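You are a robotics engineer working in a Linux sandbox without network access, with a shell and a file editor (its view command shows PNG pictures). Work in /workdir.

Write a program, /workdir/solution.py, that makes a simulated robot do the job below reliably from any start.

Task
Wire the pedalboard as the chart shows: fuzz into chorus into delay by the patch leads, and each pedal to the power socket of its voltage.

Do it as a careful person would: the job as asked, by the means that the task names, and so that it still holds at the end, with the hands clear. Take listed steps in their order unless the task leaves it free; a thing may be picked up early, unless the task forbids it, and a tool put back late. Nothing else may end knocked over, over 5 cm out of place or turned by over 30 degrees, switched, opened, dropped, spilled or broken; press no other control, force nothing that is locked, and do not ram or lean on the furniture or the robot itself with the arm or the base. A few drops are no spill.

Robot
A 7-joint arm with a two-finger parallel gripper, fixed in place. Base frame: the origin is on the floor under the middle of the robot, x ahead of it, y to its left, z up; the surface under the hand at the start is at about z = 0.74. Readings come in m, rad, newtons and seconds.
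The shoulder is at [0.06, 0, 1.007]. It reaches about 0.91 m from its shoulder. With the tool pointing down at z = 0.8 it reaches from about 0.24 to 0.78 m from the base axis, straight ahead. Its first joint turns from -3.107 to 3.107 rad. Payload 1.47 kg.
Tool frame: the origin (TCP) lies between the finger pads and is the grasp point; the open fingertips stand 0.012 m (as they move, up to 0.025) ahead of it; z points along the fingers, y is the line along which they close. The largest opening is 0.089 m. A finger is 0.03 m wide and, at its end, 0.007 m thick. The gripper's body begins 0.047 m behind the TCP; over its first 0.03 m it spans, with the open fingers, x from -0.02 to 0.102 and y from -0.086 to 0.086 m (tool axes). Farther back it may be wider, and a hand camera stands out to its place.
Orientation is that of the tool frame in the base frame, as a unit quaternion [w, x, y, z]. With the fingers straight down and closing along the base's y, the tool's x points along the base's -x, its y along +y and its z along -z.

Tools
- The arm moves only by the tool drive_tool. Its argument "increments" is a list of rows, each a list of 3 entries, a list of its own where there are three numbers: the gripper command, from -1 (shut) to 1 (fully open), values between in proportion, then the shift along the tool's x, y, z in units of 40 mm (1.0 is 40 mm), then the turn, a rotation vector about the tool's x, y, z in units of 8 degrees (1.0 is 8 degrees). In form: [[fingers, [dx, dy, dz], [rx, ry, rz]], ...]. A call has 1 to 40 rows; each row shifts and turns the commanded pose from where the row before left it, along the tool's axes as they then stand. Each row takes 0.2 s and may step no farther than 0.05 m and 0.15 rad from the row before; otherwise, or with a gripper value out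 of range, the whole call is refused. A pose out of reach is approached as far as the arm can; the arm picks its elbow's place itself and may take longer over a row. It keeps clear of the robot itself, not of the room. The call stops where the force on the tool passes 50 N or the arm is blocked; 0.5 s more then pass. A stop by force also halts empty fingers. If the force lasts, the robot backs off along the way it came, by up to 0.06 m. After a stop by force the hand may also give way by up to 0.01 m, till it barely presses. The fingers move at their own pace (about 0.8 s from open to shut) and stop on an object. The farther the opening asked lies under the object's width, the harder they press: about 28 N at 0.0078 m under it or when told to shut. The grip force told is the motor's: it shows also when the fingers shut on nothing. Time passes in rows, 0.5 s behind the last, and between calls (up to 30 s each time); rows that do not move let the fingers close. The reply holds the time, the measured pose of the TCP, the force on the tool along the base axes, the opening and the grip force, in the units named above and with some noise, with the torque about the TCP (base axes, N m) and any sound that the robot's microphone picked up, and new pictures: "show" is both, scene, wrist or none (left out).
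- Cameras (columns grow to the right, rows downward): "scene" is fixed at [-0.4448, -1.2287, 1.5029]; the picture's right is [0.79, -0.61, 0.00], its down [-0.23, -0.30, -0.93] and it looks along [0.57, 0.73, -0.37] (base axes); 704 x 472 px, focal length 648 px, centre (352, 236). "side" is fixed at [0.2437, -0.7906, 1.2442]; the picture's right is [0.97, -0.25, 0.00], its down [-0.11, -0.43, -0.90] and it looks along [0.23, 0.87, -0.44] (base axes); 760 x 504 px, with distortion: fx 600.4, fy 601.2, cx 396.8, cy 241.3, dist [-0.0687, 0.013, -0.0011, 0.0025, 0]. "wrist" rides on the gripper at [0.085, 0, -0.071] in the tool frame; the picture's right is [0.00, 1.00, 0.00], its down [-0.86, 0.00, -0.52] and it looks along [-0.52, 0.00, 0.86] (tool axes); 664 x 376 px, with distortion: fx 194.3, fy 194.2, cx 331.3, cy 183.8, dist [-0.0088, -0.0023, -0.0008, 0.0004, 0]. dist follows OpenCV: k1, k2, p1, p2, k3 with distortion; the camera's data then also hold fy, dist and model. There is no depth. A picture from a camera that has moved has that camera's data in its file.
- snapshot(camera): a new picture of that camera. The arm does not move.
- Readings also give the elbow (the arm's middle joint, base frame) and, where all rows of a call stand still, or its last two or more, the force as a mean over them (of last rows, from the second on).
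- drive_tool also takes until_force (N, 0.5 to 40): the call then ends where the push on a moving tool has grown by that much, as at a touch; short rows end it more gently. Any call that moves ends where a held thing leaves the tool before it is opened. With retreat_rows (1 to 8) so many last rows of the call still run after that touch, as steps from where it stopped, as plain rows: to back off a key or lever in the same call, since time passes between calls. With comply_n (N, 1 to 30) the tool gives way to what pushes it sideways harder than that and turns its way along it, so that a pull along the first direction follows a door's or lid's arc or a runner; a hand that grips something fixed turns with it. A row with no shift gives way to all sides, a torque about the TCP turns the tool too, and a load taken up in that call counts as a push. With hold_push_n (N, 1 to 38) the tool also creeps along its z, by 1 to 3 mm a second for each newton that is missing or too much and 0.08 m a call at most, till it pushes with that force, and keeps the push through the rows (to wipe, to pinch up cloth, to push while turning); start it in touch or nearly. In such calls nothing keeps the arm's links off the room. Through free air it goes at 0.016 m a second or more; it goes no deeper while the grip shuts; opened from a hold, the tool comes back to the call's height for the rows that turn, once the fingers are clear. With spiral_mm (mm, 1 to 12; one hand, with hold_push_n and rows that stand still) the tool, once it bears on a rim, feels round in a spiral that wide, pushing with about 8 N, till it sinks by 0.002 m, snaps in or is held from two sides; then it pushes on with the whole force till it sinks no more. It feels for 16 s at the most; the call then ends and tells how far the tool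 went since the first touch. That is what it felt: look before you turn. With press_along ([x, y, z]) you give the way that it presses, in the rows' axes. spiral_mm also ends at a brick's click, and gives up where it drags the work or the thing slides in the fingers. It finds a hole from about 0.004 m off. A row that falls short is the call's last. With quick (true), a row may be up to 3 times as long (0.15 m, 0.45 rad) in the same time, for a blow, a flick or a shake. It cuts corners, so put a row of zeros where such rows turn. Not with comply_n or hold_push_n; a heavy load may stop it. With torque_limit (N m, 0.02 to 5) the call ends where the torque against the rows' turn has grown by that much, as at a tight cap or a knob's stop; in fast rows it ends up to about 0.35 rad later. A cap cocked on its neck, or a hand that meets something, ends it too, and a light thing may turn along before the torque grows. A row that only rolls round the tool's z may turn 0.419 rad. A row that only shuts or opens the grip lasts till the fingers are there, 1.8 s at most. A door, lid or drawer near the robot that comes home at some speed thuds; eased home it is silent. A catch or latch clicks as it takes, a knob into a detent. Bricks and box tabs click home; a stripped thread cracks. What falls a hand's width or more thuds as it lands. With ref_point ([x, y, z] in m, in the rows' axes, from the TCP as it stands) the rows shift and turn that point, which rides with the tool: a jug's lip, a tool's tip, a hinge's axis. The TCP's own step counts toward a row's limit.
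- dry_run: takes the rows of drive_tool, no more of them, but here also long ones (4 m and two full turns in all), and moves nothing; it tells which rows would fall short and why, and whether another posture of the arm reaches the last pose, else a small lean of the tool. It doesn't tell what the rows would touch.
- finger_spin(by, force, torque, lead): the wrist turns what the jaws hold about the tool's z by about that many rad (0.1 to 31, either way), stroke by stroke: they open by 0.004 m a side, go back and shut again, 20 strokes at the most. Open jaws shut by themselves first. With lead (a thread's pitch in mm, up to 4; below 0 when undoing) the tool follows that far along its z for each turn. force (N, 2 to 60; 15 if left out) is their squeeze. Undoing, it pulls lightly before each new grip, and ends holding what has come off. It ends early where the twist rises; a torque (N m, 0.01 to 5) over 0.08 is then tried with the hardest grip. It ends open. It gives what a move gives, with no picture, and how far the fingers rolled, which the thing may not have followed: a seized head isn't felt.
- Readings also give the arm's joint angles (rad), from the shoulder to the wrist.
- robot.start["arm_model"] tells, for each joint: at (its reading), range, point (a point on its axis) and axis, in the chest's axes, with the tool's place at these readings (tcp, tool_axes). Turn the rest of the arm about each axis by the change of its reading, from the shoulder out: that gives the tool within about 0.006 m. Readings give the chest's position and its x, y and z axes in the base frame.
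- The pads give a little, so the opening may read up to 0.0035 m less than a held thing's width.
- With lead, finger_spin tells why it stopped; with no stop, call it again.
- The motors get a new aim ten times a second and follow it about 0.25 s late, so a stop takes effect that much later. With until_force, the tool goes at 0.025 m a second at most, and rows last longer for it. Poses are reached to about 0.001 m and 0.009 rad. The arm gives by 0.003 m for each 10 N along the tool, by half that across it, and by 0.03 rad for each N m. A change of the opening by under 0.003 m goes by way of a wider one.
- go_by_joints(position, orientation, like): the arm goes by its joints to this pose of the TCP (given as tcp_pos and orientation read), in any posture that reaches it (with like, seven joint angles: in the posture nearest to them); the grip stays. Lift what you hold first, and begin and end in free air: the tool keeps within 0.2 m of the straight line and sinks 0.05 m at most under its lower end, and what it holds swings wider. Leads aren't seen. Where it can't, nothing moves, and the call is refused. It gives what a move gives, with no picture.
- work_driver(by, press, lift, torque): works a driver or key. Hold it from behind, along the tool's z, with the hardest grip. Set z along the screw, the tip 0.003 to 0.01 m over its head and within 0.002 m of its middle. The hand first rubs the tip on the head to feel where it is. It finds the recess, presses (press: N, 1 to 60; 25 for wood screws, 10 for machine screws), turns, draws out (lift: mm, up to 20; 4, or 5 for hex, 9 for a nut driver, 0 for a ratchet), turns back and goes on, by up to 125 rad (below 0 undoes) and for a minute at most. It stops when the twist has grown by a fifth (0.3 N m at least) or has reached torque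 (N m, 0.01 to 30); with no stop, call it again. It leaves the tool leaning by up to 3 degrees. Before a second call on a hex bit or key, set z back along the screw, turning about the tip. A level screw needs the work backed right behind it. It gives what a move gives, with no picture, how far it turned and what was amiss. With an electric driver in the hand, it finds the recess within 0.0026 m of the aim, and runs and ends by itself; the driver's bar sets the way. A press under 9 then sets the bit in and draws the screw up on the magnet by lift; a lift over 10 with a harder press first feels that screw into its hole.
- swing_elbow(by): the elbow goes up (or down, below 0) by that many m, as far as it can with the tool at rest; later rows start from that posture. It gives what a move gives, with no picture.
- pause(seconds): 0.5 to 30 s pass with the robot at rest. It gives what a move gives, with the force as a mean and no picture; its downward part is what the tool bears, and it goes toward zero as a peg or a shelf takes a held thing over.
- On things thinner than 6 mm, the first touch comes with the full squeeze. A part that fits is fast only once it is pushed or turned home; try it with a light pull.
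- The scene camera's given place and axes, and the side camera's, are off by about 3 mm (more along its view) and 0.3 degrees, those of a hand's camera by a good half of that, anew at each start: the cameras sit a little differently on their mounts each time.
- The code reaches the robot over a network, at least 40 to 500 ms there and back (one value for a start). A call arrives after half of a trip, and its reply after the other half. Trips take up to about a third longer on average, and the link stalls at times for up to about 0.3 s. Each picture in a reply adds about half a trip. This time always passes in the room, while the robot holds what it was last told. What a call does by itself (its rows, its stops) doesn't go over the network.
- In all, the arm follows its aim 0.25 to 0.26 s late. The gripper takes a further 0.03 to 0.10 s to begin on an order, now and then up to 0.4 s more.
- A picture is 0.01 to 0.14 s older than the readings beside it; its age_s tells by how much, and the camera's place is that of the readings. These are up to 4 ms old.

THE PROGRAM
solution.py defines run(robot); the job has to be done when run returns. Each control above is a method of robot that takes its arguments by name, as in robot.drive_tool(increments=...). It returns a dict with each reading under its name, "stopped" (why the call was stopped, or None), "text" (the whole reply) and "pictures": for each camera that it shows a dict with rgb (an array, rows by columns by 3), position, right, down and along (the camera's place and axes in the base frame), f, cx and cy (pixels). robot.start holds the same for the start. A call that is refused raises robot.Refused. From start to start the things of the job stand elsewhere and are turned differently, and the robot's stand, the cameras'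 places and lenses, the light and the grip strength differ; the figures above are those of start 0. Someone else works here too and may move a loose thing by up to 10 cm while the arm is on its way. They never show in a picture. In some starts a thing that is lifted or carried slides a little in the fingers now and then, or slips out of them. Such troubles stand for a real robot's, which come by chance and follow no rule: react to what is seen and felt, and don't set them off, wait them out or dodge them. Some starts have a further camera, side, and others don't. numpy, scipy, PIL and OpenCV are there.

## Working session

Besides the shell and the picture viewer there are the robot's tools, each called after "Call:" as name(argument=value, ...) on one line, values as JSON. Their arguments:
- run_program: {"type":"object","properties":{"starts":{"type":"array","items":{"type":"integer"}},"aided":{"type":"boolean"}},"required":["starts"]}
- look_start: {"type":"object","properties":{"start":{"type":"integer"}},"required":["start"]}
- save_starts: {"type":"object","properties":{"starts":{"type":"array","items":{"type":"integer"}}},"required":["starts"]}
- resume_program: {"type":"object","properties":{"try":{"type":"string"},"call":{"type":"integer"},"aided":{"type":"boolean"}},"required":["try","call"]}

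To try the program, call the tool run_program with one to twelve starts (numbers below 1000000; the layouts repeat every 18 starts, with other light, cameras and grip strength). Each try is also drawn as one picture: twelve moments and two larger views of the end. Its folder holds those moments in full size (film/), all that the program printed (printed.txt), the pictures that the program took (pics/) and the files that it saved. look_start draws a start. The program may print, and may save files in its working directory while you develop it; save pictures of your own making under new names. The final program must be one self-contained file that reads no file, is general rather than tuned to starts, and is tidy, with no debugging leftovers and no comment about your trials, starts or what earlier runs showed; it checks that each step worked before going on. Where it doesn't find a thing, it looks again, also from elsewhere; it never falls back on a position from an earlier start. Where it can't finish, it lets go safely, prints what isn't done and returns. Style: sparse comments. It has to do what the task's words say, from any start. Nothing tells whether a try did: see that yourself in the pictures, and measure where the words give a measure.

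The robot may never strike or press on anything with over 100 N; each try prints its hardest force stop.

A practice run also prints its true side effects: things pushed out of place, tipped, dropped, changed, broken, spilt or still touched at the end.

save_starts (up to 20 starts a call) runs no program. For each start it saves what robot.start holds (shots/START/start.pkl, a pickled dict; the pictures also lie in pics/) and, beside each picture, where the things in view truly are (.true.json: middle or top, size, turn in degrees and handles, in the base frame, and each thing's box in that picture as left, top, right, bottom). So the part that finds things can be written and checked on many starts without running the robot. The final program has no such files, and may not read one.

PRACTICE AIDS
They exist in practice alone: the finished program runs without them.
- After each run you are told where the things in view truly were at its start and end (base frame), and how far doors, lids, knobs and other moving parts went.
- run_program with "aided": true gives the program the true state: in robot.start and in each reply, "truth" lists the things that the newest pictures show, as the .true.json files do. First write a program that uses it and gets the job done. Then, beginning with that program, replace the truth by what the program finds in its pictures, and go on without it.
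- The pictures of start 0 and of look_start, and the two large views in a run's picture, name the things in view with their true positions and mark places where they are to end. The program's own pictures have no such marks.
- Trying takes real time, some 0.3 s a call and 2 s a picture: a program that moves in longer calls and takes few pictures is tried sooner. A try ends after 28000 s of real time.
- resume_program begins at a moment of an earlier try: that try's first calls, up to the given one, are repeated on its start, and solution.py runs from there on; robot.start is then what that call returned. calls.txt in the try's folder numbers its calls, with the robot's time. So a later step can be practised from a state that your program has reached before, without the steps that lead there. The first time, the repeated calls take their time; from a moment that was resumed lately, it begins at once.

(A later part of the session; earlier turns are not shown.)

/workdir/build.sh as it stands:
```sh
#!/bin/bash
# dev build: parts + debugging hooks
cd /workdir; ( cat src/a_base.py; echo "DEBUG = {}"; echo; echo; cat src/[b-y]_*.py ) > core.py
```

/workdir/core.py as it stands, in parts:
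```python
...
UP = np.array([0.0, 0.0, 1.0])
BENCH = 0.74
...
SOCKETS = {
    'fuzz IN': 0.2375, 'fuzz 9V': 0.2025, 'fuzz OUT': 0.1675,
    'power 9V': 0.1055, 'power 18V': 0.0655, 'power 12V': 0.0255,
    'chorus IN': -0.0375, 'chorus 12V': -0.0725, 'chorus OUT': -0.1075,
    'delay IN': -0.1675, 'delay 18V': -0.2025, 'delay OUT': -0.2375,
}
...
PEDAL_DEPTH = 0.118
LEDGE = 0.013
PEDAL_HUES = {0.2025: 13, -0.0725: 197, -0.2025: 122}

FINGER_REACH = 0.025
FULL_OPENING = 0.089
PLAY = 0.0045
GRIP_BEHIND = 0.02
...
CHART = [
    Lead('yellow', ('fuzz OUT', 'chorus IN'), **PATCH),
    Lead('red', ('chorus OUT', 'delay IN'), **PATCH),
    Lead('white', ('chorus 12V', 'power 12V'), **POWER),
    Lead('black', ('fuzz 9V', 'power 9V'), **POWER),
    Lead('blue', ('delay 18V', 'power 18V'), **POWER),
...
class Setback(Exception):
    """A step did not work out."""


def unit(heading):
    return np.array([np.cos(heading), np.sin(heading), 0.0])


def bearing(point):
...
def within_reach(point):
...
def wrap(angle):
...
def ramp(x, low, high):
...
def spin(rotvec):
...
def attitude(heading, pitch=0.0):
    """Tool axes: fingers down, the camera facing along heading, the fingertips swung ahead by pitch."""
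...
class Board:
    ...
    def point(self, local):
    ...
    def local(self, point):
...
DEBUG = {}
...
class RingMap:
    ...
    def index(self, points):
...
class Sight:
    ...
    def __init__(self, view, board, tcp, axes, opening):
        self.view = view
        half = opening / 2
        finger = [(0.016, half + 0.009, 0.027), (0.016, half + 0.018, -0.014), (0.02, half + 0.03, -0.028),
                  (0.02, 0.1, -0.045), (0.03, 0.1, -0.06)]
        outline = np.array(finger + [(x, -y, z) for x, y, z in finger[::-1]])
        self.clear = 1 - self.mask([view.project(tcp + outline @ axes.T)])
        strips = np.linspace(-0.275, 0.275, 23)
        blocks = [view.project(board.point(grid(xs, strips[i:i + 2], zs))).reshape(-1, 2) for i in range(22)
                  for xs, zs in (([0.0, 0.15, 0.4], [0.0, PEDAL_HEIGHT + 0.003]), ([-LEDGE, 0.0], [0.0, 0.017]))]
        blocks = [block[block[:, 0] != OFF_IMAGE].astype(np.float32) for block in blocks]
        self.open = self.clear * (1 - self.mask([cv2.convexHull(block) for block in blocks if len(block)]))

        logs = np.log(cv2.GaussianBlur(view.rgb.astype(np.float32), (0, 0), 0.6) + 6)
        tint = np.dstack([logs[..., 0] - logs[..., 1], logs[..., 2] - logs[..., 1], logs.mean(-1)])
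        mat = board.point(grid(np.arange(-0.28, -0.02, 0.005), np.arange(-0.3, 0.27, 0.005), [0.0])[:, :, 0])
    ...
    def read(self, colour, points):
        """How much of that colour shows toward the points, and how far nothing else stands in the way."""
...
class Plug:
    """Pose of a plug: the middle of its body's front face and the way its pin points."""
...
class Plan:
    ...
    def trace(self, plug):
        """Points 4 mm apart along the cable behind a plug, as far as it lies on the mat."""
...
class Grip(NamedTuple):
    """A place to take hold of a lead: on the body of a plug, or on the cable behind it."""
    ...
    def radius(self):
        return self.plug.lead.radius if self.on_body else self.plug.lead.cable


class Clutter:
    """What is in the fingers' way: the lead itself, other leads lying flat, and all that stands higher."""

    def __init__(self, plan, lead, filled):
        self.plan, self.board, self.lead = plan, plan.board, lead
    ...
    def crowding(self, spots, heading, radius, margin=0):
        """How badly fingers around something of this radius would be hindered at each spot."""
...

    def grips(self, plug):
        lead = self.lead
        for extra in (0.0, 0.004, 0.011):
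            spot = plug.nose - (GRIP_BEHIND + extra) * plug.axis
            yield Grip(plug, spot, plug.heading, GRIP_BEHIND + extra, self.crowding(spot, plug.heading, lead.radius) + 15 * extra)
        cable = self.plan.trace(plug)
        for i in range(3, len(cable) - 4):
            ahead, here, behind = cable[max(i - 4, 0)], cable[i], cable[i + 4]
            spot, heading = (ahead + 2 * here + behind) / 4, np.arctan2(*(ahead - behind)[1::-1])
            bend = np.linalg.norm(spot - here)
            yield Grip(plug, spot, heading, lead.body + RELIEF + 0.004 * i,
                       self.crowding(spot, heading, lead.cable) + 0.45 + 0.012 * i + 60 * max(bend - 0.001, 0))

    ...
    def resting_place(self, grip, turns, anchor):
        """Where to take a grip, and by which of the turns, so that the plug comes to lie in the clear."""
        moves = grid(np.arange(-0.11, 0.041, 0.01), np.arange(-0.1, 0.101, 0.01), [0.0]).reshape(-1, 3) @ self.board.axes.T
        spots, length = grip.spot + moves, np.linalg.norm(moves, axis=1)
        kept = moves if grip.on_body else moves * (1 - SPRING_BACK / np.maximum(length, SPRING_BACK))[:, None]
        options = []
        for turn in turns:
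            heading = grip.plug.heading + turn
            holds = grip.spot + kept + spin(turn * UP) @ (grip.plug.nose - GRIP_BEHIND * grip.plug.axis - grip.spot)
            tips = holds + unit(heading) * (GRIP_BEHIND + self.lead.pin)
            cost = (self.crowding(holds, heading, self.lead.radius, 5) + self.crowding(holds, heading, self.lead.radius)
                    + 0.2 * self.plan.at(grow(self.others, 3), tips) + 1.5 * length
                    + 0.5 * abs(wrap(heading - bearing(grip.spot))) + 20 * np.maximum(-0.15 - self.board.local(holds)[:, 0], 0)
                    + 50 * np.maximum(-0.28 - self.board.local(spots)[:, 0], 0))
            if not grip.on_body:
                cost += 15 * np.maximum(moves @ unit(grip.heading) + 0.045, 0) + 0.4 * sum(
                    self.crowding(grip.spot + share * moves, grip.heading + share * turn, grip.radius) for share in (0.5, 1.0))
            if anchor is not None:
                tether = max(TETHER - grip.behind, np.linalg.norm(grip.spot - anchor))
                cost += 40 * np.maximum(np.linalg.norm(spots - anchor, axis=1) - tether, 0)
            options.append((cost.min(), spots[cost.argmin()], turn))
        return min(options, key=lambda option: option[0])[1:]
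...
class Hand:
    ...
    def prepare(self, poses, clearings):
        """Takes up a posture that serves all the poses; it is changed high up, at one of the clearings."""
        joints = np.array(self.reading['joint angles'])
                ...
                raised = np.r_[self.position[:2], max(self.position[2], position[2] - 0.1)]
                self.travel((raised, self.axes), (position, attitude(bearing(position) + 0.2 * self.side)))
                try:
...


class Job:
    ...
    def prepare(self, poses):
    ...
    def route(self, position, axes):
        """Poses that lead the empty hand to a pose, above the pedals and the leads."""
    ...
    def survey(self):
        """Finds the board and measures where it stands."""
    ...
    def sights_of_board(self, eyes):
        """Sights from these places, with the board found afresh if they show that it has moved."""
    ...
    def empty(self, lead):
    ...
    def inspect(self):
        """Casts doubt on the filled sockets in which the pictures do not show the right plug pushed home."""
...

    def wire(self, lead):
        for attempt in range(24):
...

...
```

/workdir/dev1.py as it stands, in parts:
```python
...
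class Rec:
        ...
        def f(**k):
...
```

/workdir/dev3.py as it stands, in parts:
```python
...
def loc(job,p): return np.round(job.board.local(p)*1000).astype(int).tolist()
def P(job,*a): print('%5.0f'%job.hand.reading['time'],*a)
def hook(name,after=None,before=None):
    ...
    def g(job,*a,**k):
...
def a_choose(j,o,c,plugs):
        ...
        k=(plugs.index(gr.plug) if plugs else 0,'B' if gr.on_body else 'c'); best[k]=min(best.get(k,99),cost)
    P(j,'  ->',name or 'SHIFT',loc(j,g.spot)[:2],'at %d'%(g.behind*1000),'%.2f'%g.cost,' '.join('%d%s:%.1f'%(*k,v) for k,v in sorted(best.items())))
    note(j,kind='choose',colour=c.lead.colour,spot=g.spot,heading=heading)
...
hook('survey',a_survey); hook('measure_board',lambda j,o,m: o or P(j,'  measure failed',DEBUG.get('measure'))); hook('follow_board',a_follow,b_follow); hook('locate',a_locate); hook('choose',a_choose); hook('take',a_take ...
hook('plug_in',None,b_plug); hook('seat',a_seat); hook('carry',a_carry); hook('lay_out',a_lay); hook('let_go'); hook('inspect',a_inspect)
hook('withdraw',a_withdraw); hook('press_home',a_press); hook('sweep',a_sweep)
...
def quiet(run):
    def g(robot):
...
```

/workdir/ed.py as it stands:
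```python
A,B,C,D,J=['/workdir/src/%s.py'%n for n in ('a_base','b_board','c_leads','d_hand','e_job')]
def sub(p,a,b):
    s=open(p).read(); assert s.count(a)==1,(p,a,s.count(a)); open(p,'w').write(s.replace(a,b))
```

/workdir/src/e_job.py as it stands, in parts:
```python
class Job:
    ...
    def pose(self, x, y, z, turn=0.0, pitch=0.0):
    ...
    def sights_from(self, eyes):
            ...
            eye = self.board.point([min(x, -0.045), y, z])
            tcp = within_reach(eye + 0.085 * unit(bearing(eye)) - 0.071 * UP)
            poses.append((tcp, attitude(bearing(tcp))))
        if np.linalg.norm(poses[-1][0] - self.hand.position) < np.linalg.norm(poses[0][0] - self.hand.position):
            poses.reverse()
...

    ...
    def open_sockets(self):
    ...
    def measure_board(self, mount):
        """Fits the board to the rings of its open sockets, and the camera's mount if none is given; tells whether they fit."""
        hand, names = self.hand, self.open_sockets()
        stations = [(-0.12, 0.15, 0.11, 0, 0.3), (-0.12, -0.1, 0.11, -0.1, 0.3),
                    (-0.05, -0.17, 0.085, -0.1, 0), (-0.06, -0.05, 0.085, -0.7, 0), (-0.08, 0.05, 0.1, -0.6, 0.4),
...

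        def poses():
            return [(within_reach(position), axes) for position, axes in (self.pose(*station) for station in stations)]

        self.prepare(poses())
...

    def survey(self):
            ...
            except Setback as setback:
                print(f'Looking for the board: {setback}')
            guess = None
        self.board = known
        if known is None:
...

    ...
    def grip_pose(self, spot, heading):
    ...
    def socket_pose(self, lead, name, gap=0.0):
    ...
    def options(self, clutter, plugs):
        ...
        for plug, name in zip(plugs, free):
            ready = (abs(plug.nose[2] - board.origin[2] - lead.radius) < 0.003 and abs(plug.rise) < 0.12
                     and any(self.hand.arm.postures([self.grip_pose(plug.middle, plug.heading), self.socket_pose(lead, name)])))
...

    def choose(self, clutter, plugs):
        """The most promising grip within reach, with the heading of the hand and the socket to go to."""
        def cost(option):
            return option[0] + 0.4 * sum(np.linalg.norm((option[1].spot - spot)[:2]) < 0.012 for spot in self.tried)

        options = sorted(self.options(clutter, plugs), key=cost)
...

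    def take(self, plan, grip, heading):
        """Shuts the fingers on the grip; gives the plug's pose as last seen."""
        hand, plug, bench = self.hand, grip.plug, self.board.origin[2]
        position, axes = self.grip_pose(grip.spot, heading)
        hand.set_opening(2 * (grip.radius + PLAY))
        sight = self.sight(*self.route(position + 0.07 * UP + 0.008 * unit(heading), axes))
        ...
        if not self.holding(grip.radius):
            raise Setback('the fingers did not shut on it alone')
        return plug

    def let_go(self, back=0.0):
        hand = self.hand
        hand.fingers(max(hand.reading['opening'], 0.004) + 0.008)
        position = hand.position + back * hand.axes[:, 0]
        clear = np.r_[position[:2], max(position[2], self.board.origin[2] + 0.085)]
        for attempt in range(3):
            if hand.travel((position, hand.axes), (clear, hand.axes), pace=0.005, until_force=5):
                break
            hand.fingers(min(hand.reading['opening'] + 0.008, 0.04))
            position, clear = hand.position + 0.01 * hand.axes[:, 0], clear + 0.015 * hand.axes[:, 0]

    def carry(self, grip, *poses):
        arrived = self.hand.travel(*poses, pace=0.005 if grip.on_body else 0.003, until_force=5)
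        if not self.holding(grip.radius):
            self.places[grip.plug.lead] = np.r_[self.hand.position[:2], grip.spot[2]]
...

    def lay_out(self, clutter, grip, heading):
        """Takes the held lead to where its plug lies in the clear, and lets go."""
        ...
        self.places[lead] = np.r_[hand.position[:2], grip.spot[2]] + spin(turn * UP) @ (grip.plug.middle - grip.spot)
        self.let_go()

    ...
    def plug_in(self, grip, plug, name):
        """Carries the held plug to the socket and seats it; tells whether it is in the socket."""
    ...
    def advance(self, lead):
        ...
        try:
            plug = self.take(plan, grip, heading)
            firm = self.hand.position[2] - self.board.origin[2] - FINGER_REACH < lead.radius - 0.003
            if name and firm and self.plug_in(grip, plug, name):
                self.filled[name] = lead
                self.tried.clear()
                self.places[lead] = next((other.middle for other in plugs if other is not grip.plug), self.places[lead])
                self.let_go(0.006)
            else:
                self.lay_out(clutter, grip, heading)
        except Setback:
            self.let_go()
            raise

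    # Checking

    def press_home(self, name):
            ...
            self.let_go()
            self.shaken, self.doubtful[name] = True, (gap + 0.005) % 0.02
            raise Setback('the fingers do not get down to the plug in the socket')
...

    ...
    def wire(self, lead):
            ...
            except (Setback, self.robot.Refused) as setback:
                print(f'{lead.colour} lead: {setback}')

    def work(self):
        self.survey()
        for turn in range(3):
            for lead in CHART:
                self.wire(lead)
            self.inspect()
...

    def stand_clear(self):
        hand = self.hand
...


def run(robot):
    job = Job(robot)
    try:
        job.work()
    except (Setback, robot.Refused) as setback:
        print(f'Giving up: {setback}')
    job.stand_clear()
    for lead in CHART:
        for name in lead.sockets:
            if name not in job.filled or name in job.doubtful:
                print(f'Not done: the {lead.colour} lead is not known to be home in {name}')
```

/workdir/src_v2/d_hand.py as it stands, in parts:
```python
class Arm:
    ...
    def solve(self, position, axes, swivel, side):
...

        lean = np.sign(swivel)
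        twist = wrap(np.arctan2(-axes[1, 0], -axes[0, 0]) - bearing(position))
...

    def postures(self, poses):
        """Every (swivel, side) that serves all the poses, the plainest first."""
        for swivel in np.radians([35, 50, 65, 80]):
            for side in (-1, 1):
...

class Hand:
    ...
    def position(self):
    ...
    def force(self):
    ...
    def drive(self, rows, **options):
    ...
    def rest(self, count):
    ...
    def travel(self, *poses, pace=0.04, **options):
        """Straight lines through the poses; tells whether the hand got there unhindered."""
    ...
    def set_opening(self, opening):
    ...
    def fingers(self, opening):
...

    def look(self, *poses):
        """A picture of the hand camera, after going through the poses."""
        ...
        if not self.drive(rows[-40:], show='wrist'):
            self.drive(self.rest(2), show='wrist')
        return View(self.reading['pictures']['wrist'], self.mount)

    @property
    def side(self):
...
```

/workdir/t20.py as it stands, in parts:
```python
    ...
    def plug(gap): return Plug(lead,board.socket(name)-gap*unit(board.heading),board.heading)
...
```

```bash
cd /workdir; sed -n 3,200p runs/012_start22/notes.txt | cut -c1-150 | head -48; grep -B1 -A6 " 771 " runs/012_start32/notes.txt | cut -c1-150; sed -n '/ 810\| 842/,$p' runs/012_start32/notes.txt | cut -c1-150
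```

```text
   60 yellow [-135, 152, 7] 9 like 0.82 err 1.0; [-126, 100, 7] 9 like 0.80 err 0.8
   60   -> fuzz OUT [-154, 148] at 20 0.00 0B:0.1 0c:0.5 1B:1.2 1c:0.9
  102   seat True open 14.5 z 1.7 | p(18,0,-0) p(30,0,-0)
  114 yellow [-125, 98, 6] 7 like 0.79 err 1.0
  114   -> chorus IN [-149, 95] at 24 0.50 0B:0.5 0c:0.7
  136   IN-HAND off [-5.0, -0.3, -2.1] axis [0.01, -0.03]
  153   seat True open 13.9 z 1.5 | p(13,0,-1) p(25,0,-1)
  165 red [-153, -16, 8] -6 like 0.84 err 1.7; [-146, 36, 7] -6 like 0.73 err 0.8
  165   -> SHIFT [-246, -4] at 94 0.61 0B:1.7 0c:0.6 1B:4.0 1c:0.7
  192   laid open 4.0 z 1.5 [-276, -64] 0
  201 red [-183, -57, 8] 9 like 0.83 err 1.3; [-147, 35, 6] -5 like 0.72 err 0.5
  201   -> SHIFT [-260, -64] at 78 0.56 0B:1.8 0c:0.6 1B:4.8 1c:0.7
  232   laid open 3.5 z 1.2 [-270, 6] -11
  240 red [-197, -25, 7] -19 like 0.84 err 0.9; [-146, 36, 7] -5 like 0.73 err 0.8
  240   -> delay IN [-215, -19] at 20 0.00 0B:0.0 0c:0.5 1B:4.0 1c:0.7
  284   seat True open 14.1 z 1.0 | p(19,0,-0) p(31,0,-0)
  296 red [-154, 61, 8] 61 like 0.81 err 1.2
  296   -> SHIFT [-208, -43] at 118 2.09 0B:3.6 0c:0.6
  335   laid open 4.0 z 0.3 [-168, -143] 0
  345 red [-147, -29, 8] 84 like 0.82 err 1.2
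  345   -> SHIFT [-156, -102] at 74 0.55 0B:2.5 0c:0.5
  374   laid open 3.2 z 0.6 [-126, -162] -30
  384 red [-80, -104, 8] 49 like 0.81 err 1.3
  384   -> SHIFT [-131, -163] at 78 0.58 0B:4.4 0c:0.6
  414   laid open 3.4 z -0.2 [-221, -223] -20
  423 red [-205, -135, 8] 74 like 0.83 err 1.2
  423   -> SHIFT [-220, -188] at 54 0.49 0B:0.9 0c:0.5
  451   laid open 5.9 z 0.2 [-180, -258] -31
  461 red [-175, -167, 8] 81 like 0.83 err 1.0
  461   -> chorus OUT [-178, -191] at 24 0.44 0B:0.4 0c:0.5
  510   seat True open 14.4 z 0.8 | p(19,0,-0) p(30,-0,-1)
  531 white [-50, 71, 7] 57 like 0.78 err 1.7; [-33, 22, 7] 61 like 0.76 err 1.8
  531   -> SHIFT [-76, 29] at 48 0.49 0B:0.5 0c:0.5 1B:2.1 1c:3.3
  565   laid open 6.5 z 1.2 [-146, 49] -33
  582 white [-103, 74, 7] 31 like 0.77 err 1.7; [-28, 21, 7] 36 like 0.75 err 1.7
  582   -> power 12V [-120, 63] at 20 0.00 0B:0.3 0c:0.7 1B:1.7 1c:1.3
  623   seat True open 11.8 z 1.1 | p(5,0,-0) p(10,0,0)
  635 white [-26, 19, 8] 23 like 0.68 err 2.2
  635   -> SHIFT [-71, -1] at 48 0.49 0B:1.9 0c:0.5
  671   laid open 2.8 z 0.3 [-151, 59] -18
  688 white [-68, 53, 7] 12 like 0.67 err 1.9
  688   -> chorus 12V [-92, 48] at 24 0.56 0B:0.6 0c:0.8
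  714   laid open 12.0 z 4.0 [-102, 78] -1
  723 white [-71, 92, 8] 35 like 0.76 err 2.3
  723   -> chorus 12V [-88, 81] at 20 0.00 0B:0.0 0c:0.7
  766   seat True open 12.3 z 1.6 | p(1,0,0) s(9,0,-0)@-0.04
  787 black [-79, 195, 6] -3 like 0.71 err 0.6; [-76, 247, 7] -3 like 0.70 err 1.8
  787   -> power 9V [-99, 196] at 20 0.00 0B:0.0 0c:0.5 1B:0.3 1c:0.5
  742   -> power 18V [-59, -217] at 20 0.00 0B:0.0 0c:0.5 1B:0.3 1c:0.5
  771   laid open 12.1 z 3.1 [-59, -217] -11
  781 blue [-38, -222, 7] -14 like 0.83 err 1.4; [-43, -271, 7] -3 like 0.83 err 1.4
  781   -> delay 18V [-63, -269] at 20 0.00 0B:0.0 0c:0.5 1B:0.3 1c:0.5
  829   seat True open 11.9 z 1.0 | p(4,-0,-0) p(9,-0,-0)
  842 blue [-33, -222, 7] -27 like 0.73 err 1.7
  842   -> SHIFT [-83, -196] at 56 0.96 0B:2.1 0c:1.0
  862   carry stopped row 9: the force on the tool changed by [-90, -206, 35]
  842 blue [-33, -222, 7] -27 like 0.73 err 1.7
  842   -> SHIFT [-83, -196] at 56 0.96 0B:2.1 0c:1.0
  862   carry stopped row 9: the force on the tool changed by [-90, -206, 35]
  869   laid open 3.5 z 3.6 [-183, -296] 14
  879 blue [-33, -234, 7] -38 like 0.75 err 1.5
  879   -> SHIFT [-95, -191] at 76 1.11 0B:2.1 0c:1.0
  910   laid open 2.3 z 0.3 [-195, -291] 25
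  920 blue [-114, -287, 7] -73 like 0.82 err 1.8
  920   -> power 18V [-121, -264] at 24 0.33 0B:0.3 0c:0.6
  983   seat True open 11.3 z 1.3 | p(3,-0,0) s(8,-0,-0)@-0.03
  999 inspect [] -1/0.85 -1/0.80 -1/0.87 -1/0.88 1/0.83 0/0.79 -1/0.76 -2/0.64 2/0.73 2/0.89
```

```bash
cd /workdir; cat >> ed.py <<'EOF'
def between(p,a,b,new):
    s=open(p).read(); i=s.index(a); j=s.index(b,i+1) if b else len(s); open(p,'w').write(s[:i]+new+s[j:])
EOF
cat > /tmp/e3.py <<'EOF'
import sys; sys.path.insert(0,'/workdir')
from ed import *
sub(A,"LEDGE = 0.013\n","LEDGE = 0.013\nHALF_WIDTH = 0.275\n")
sub(C,"np.linspace(-0.275, 0.275, 23)","np.linspace(-HALF_WIDTH, HALF_WIDTH, 23)")
# postures
sub(D,"np.radians([35, 50, 65, 80])","np.radians([35, 50, 65, 80, 15, 1])")
sub(D,"lean = np.sign(swivel)","lean = np.clip(swivel / 0.6, -1, 1)")
sub(D,'''            self.drive(self.rest(2), show='wrist')
''','''            self.drive(self.rest(2), show='wrist')
        if np.linalg.norm(self.force) > 8:
            raise Setback('something is caught on the hand')
''')
sub(D,'''    def look(self, *poses):''','''    def let_go(self, back=0.0):
        """Opens the fingers and rises till no loop of a lead can stay round them, giving way to any that pulls."""
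        self.fingers(np.clip(self.reading['opening'] + 0.008, 0.012, 0.024))
        start, axes = self.position + back * self.axes[:, 0], self.axes
        for attempt in range(12):
            clear, top = (np.r_[start[:2], max(start[2], BENCH + height)] for height in (0.085, 0.235))
            if self.travel((start, axes), (clear, axes), (within_reach(top), axes), pace=0.005, until_force=4):
                return
            self.drive(self.rest(3))
            DEBUG.setdefault('caught', []).append((self.position, self.force))
            start = self.position + 0.015 * unit(np.arctan2(self.force[1], self.force[0]))
        raise Trapped('the hand does not come free')

    def look(self, *poses):''')
sub(A,'''    """A step did not work out."""
''','''    """A step did not work out."""


class Trapped(Exception):
    """The hand cannot move on without doing harm."""
''')
between(J,"    def let_go(self","    def carry(","")
s=open(J).read().replace("self.let_go(","self.hand.let_go("); open(J,'w').write(s)
sub(J,'''            tcp = within_reach(eye + 0.085 * unit(bearing(eye)) - 0.071 * UP)
''','''            tcp = within_reach(eye + 0.085 * unit(bearing(eye)) - 0.071 * UP)
            tcp[2] += 0.035 * ramp(abs(self.board.local(tcp)[1]) - HALF_WIDTH, 0, 0.03)  # tall things stand beside the board
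''')
sub(J,'''            return [(within_reach(position), axes) for position, axes in (self.pose(*station) for station in stations)]
''','''            return [(within_reach(position) + lift, axes) for position, axes in (self.pose(*station) for station in stations)]
''')
sub(J,'''        hand, names = self.hand, self.open_sockets()
''','''        hand, names, lift = self.hand, self.open_sockets(), 0.02 * UP * bool(self.filled)
''')
sub(J,'''                print(f'Looking for the board: {setback}')
''','''                print(f'Looking for the board: {setback}')
                self.hand.let_go()
''')
# skewed grips
sub(C,'''        return self.plug.lead.radius if self.on_body else self.plug.lead.cable
''','''        return self.plug.lead.radius if self.on_body else self.plug.lead.cable

    @property
    def span(self):
        """Half the width that the fingers have to straddle."""
        return self.radius + 0.016 * abs(np.sin(self.heading - self.plug.heading)) * self.on_body
''')
sub(C,'''    def grips(self, plug):
        lead = self.lead
        for extra in (0.0, 0.004, 0.011):
            spot = plug.nose - (GRIP_BEHIND + extra) * plug.axis
            yield Grip(plug, spot, plug.heading, GRIP_BEHIND + extra, self.crowding(spot, plug.heading, lead.radius) + 15 * extra)
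        cable = self.plan.trace(plug)
''','''    def body_grip(self, plug, extra, skew=0.0):
        """A grip so much behind the best one; fingers that come down skewed turn the plug as they shut."""
        grip = Grip(plug, plug.nose - (GRIP_BEHIND + extra) * plug.axis, plug.heading + skew, GRIP_BEHIND + extra, 0.0)
        return grip._replace(cost=self.crowding(grip.spot, grip.heading, grip.span) + 15 * extra + 0.3 * abs(skew))

    def cable_grips(self, plug):
        lead, cable = self.lead, self.plan.trace(plug)
''')
between(J,"            ready = (abs(","    def choose(",'''            flat = abs(plug.nose[2] - board.origin[2] - lead.radius) < 0.003 and abs(plug.rise) < 0.12
            turn = wrap(board.heading - plug.heading)
            skews = (skew for skew in np.copysign([0.0, 0.15, 0.3, 0.45], turn) if abs(turn - skew) < np.pi / 2 and any(
                self.hand.arm.postures([self.grip_pose(plug.middle, plug.heading + skew), self.socket_pose(lead, name)])))
            skew = next(skews, None) if flat else None
            covers = sum(ramp(abs(board.local(other.middle)[1] - SOCKETS[name]), 0.09, 0.02) for other in plugs if other is not plug)
            if skew is not None:
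                yield from ((grip.cost + 0.35 * covers, grip, name) for grip in
                            (clutter.body_grip(plug, extra, skew) for extra in (0.0, 0.004)))
            yield from ((grip.cost + (0.2 if skew is None else 0.45), grip, None) for grip in
                        (clutter.body_grip(plug, extra) for extra in (0.0, 0.004, 0.011)))
            yield from ((grip.cost, grip, None) for grip in clutter.cable_grips(plug))

''')
sub(J,"hand.set_opening(2 * (grip.radius + PLAY))","hand.set_opening(2 * (grip.span + PLAY))")
sub(J,'''"""Shuts the fingers on the grip; gives the plug's pose as last seen."""''','''"""Shuts the fingers on the grip; gives the plug's pose between them."""''')
sub(J,'''            raise Setback('the fingers did not shut on it alone')
        return plug
''','''            raise Setback('the fingers did not shut on it alone')
        skew = (grip.heading - grip.plug.heading) * grip.on_body
        return Plug(plug.lead, position + spin(skew * UP) @ (plug.nose - position), plug.heading + skew)
''')
between(J,"        try:\n            plug = self.take(","    # Checking",'''        plug = self.take(plan, grip, heading)
        firm = self.hand.position[2] - self.board.origin[2] - FINGER_REACH < lead.radius - 0.002
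        if name and firm and self.plug_in(grip, plug, name):
            self.filled[name] = lead
            self.tried.clear()
            self.places[lead] = next((other.middle for other in plugs if other is not grip.plug), self.places[lead])
            self.hand.let_go(0.006)
        else:
            self.lay_out(clutter, grip._replace(plug=plug), heading)

''')
sub(J,'''            self.hand.let_go()
            self.shaken, self.doubtful[name]''','''            self.shaken, self.doubtful[name]''')
sub(J,'''                print(f'{lead.colour} lead: {setback}')
''','''                print(f'{lead.colour} lead: {setback}')
                self.hand.let_go()
''')
between(J,"    def stand_clear(","    for lead in CHART:\n        for name",'''
def run(robot):
    job = Job(robot)
    try:
        try:
            job.work()
        finally:
            job.hand.let_go()
    except (Setback, Trapped, robot.Refused) as trouble:
        print(f'Giving up: {trouble}')
''')
sub(C,'''                    + 50 * np.maximum(-0.28 - self.board.local(spots)[:, 0], 0))
''','''                    + 50 * np.maximum(np.abs(self.board.local(spots)[:, :2]) - HALF_WIDTH, 0).sum(1))
''')
sub(C,'''0.4 * sum(
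                    self.crowding(grip.spot + share * moves, grip.heading + share * turn, grip.radius) for share in (0.5, 1.0))''',
'''0.25 * sum(
                    self.crowding(grip.spot + share * moves, grip.heading + share * turn, grip.radius)
                    for share in (0.2, 0.4, 0.6, 0.8, 1.0))''')
p='/workdir/dev3.py'
sub(p," hook('let_go');","")
sub(p,"jobs=[]","""_lg=Hand.let_go
def lg(h,*a):
    old=h.robot.tag; h.robot.tag='let_go'; DEBUG['caught']=[]
    try: _lg(h,*a)
    finally:
        h.robot.tag=old; j=jobs[-1]
        if DEBUG['caught']: P(j,'  CAUGHT',' '.join('%s%s'%(loc(j,p),np.round(f@j.board.axes).astype(int).tolist()) for p,f in DEBUG['caught']).replace(', ',','))
Hand.let_go=lg
jobs=[]""")
sub(p,"'at %d'%(g.behind*1000),","'at %d'%(g.behind*1000)+(' SKEW %.2f'%(g.heading-g.plug.heading) if g.on_body and g.heading!=g.plug.heading else ''),")
EOF
python3 /tmp/e3.py; ./build.sh; python3 -c "import solution"; sed -n '/def prepare/,$p' src/d_hand.py | head -12; tail -22 src/e_job.py
```

```text
    def prepare(self, poses, clearings):
        """Takes up a posture that serves all the poses; it is changed high up, at one of the clearings."""
        joints = np.array(self.reading['joint angles'])
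        now = self.arm.swivel(joints)
        same = self.arm.solve(self.position, self.axes, now, self.side)
        if same is not None and np.abs(same - joints).max() < 0.3 and now * self.side > 0.35:
            if all(self.arm.solve(*pose, now, self.side) is not None for pose in poses):
                return
        for swivel, side in self.arm.postures(poses):
            for position in clearings:
                axes = attitude(bearing(position) + 0.2 * side)
                like = self.arm.solve(position, axes, swivel, side)
        self.survey()
        for turn in range(3):
            for lead in CHART:
                self.wire(lead)
            self.inspect()
            if not self.doubtful and not any(map(self.empty, CHART)):
                break


def run(robot):
    job = Job(robot)
    try:
        try:
            job.work()
        finally:
            job.hand.let_go()
    except (Setback, Trapped, robot.Refused) as trouble:
        print(f'Giving up: {trouble}')
    for lead in CHART:
        for name in lead.sockets:
            if name not in job.filled or name in job.doubtful:
                print(f'Not done: the {lead.colour} lead is not known to be home in {name}')
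```

```bash
cd /workdir; cat > /tmp/e4.py <<'EOF'
import sys; sys.path.insert(0,'/workdir')
from ed import *
sub(D,"axes = attitude(bearing(position) + 0.2 * side)","axes = attitude(bearing(position) + 0.3 * side)")
sub(D,"attitude(bearing(position) + 0.2 * self.side)","attitude(bearing(position) + 0.3 * self.side)")
sub(D,"0.012, 0.024))","0.012, FULL_OPENING))")
between(J,"    def wire(self","def run(robot)",'''    def attempt(self, task, step, *arguments):
        """Tells whether the step went through; if not, the hand lets go."""
        try:
            step(*arguments)
            return True
        except (Setback, self.robot.Refused) as setback:
            print(f'{task}: {setback}')
            self.hand.let_go()
            return False

    def wire(self, lead):
        for attempt in range(24):
            if self.shaken:
                self.survey()
            doubts = [name for name in lead.sockets if name in self.doubtful]
            if doubts:
                self.attempt(f'Pressing home in {doubts[0]}', self.press_home, doubts[0])
            elif self.empty(lead):
                self.attempt(f'The {lead.colour} lead', self.advance, lead)
            else:
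                break

    def work(self):
        self.survey()
        for turn in range(3):
            for lead in CHART:
                self.wire(lead)
            if self.attempt('Inspecting', self.inspect) and not self.doubtful and not any(map(self.empty, CHART)):
                break


''')
sub(J,"np.copysign([0.0, 0.15, 0.3, 0.45], turn)","np.copysign(DEBUG.get('skews', [0.0, 0.15, 0.3, 0.45]), turn)")
EOF
python3 /tmp/e4.py; ./build.sh
cat > dev5.py <<'EOF'
import dev3, random
from dev3 import *
DEBUG['skews']=[0.45,0.3,0.15,0.0]
def snag(j,x,y,dx,dy):
    h=j.hand; j.robot.tag='snag'
    p,a=j.grip_pose(j.board.point([x,y,0]),j.board.heading)
    j.prepare([(p,a)]); h.set_opening(0.012)
    h.travel(*j.route(p+0.05*UP,a)); h.travel((p+0.002*UP,a),pace=0.005,until_force=4); h.fingers(0)
    ok=h.travel((j.board.point([x+dx,y+dy,0.032]),a),pace=0.004,until_force=5)
    P(j,'SNAG',(x,y,dx,dy),'arrived' if ok else 'stopped',loc(j,h.position))
    h.let_go(); v=h.look(); P(j,'   after',np.round(h.force,1).tolist())
    j.sights_of_board([(-0.12,y-0.1,0.195),(-0.12,y+0.1,0.195)])
def work(j):
    j.survey()
    for lead in CHART[:2]: j.wire(lead)
    for a in [(-0.11,-0.138,-0.1,-0.1),(-0.11,-0.138,-0.16,0),(-0.11,-0.138,-0.05,0.15),(-0.11,-0.138,-0.02,-0.14),(-0.08,0.06,-0.16,0),(-0.08,0.06,-0.1,-0.2)]:
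        j.attempt('snag',snag,j,*a)
    for lead in CHART[2:]: j.wire(lead)
    j.inspect()
Job.work=work
run=dev3.run
EOF
cat > solution.py <<'EOF'
import sys; sys.path.insert(0,'/workdir')
import dev3, dev5
run=dev3.quiet(dev5.run)
EOF
python3 -c "import solution"
```

```text
(no output)
```

Call:
run_program(starts=[34,37,39], aided=true)

```text
start 34: the program ran to its end; ended at 1689 s after 542 calls; force stops 0; side effects: none; picture: runs/013_start34/film.png
truly, at the start (base frame, m): yellow patch lead middle [0.3, 0.46, 0.743]; yellow patch plug middle [0.309, 0.588, 0.747], turned -16.0 degrees; yellow patch plug middle [0.359, 0.574, 0.747], turned -16.0 degrees; red patch lead middle [0.438, 0.297, 0.744]; red patch plug middle [0.476, 0.417, 0.747], turned -29.0 degrees; red patch plug middle [0.523, 0.397, 0.747], turned -31.0 degrees; black power lead middle [0.139, 0.476, 0.742]; black power plug middle [0.196, 0.576, 0.746], turned -42.0 degrees; black power plug middle [0.234, 0.542, 0.746], turned -42.0 degrees; white power lead middle [0.351, 0.382, 0.742]; white power plug middle [0.364, 0.497, 0.746], turned -19.0 degrees; white power plug middle [0.413, 0.479, 0.746], turned -19.0 degrees; blue power lead middle [0.489, 0.282, 0.742]; blue power plug middle [0.595, 0.329, 0.746], turned -79.0 degrees; blue power plug middle [0.604, 0.278, 0.746], turned -78.0 degrees; fuse middle [0.619, 0.098, 0.759], turned 135.0 degrees
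truly, at the end (base frame, m): yellow patch lead middle [0.379, 0.469, 0.76]; yellow patch plug middle [0.382, 0.626, 0.778], turned -45.0 degrees; yellow patch plug middle [0.526, 0.48, 0.778], turned -45.0 degrees; red patch lead middle [0.509, 0.364, 0.773]; red patch plug middle [0.575, 0.43, 0.778], turned -45.0 degrees; red patch plug middle [0.617, 0.387, 0.778], turned -46.0 degrees; black power lead middle [0.309, 0.531, 0.761]; black power plug middle [0.351, 0.645, 0.778], turned -45.0 degrees; black power plug middle [0.419, 0.576, 0.778], turned -45.0 degrees; white power lead middle [0.423, 0.425, 0.76]; white power plug middle [0.476, 0.519, 0.778], turned -45.0 degrees; white power plug middle [0.545, 0.45, 0.778], turned -46.0 degrees; blue power lead middle [0.493, 0.408, 0.78]; blue power plug middle [0.448, 0.548, 0.778], turned -45.0 degrees; blue power plug middle [0.637, 0.358, 0.778], turned -46.0 degrees; tall valve middle [0.761, 0.239, 0.791], turned -20.0 degrees

start 37: the program ran to its end; ended at 1392 s after 455 calls; force stops 0; side effects: none; picture: runs/013_start37/film.png
truly, at the start (base frame, m): yellow patch lead middle [0.372, 0.174, 0.743]; yellow patch plug middle [0.5, 0.155, 0.747], turned -109.0 degrees; yellow patch plug middle [0.481, 0.107, 0.747], turned -111.0 degrees; red patch lead middle [0.386, -0.085, 0.743]; red patch plug middle [0.514, -0.099, 0.747], turned -108.0 degrees; red patch plug middle [0.498, -0.149, 0.747], turned -108.0 degrees; black power lead middle [0.322, 0.25, 0.742]; black power plug middle [0.439, 0.257, 0.746], turned -99.0 degrees; black power plug middle [0.427, 0.208, 0.746], turned -103.0 degrees; white power lead middle [0.35, 0.003, 0.742]; white power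 plug middle [0.459, 0.041, 0.746], turned -84.0 degrees; white power plug middle [0.465, -0.01, 0.746], turned -84.0 degrees; blue power lead middle [0.316, -0.215, 0.742]; blue power plug middle [0.418, -0.16, 0.746], turned -75.0 degrees; blue power plug middle [0.432, -0.21, 0.746], turned -75.0 degrees; rectifier valve middle [0.49, -0.419, 0.786], turned -84.0 degrees
truly, at the end (base frame, m): yellow patch lead middle [0.462, 0.081, 0.76]; yellow patch plug middle [0.573, 0.196, 0.778], turned -89.0 degrees; yellow patch plug middle [0.574, -0.009, 0.778], turned -90.0 degrees; red patch lead middle [0.457, -0.139, 0.765]; red patch plug middle [0.575, -0.079, 0.778], turned -90.0 degrees; red patch plug middle [0.575, -0.139, 0.778], turned -90.0 degrees; black power lead middle [0.456, 0.178, 0.76]; black power plug middle [0.565, 0.231, 0.778], turned -89.0 degrees; black power plug middle [0.566, 0.134, 0.778], turned -90.0 degrees; white power lead middle [0.456, 0.004, 0.758]; white power plug middle [0.566, 0.054, 0.777], turned -89.0 degrees; white power plug middle [0.566, -0.044, 0.778], turned -90.0 degrees; blue power lead middle [0.484, -0.033, 0.775]; blue power plug middle [0.489, 0.092, 0.746], turned -140.0 degrees; blue power plug middle [0.565, -0.173, 0.779], turned -93.0 degrees; tall valve middle [0.557, -0.419, 0.791], turned -65.0 degrees

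start 39: the program ran to its end; ended at 1335 s after 410 calls; force stops 0; side effects: none; picture: runs/013_start39/film.png
truly, at the start (base frame, m): yellow patch lead middle [0.356, 0.375, 0.743]; yellow patch plug middle [0.397, 0.497, 0.747], turned -30.0 degrees; yellow patch plug middle [0.442, 0.471, 0.747], turned -30.0 degrees; red patch lead middle [0.448, 0.266, 0.743]; red patch plug middle [0.536, 0.36, 0.747], turned -55.0 degrees; red patch plug middle [0.566, 0.318, 0.747], turned -55.0 degrees; black power lead middle [0.236, 0.548, 0.742]; black power plug middle [0.333, 0.61, 0.746], turned -70.0 degrees; black power plug middle [0.351, 0.562, 0.746], turned -70.0 degrees; white power lead middle [0.427, 0.353, 0.742]; white power plug middle [0.494, 0.447, 0.746], turned -48.0 degrees; white power plug middle [0.529, 0.409, 0.746], turned -48.0 degrees; blue power lead middle [0.548, 0.226, 0.742]; blue power plug middle [0.624, 0.313, 0.746], turned -54.0 degrees; blue power plug middle [0.654, 0.271, 0.746], turned -54.0 degrees
truly, at the end (base frame, m): yellow patch lead middle [0.398, 0.452, 0.76]; yellow patch plug middle [0.401, 0.611, 0.778], turned -46.0 degrees; yellow patch plug middle [0.543, 0.463, 0.778], turned -46.0 degrees; red patch lead middle [0.547, 0.289, 0.761]; red patch plug middle [0.591, 0.413, 0.778], turned -46.0 degrees; red patch plug middle [0.633, 0.369, 0.778], turned -46.0 degrees; black power lead middle [0.324, 0.522, 0.76]; black power plug middle [0.371, 0.631, 0.778], turned -46.0 degrees; black power plug middle [0.439, 0.561, 0.778], turned -46.0 degrees; white power lead middle [0.451, 0.388, 0.759]; white power plug middle [0.493, 0.503, 0.778], turned -46.0 degrees; white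 power plug middle [0.561, 0.432, 0.778], turned -46.0 degrees; blue power lead middle [0.496, 0.376, 0.77]; blue power plug middle [0.466, 0.532, 0.778], turned -46.0 degrees; blue power plug middle [0.652, 0.339, 0.779], turned -47.0 degrees; pedalboard middle [0.572, 0.54, 0.781], turned -46.0 degrees
```

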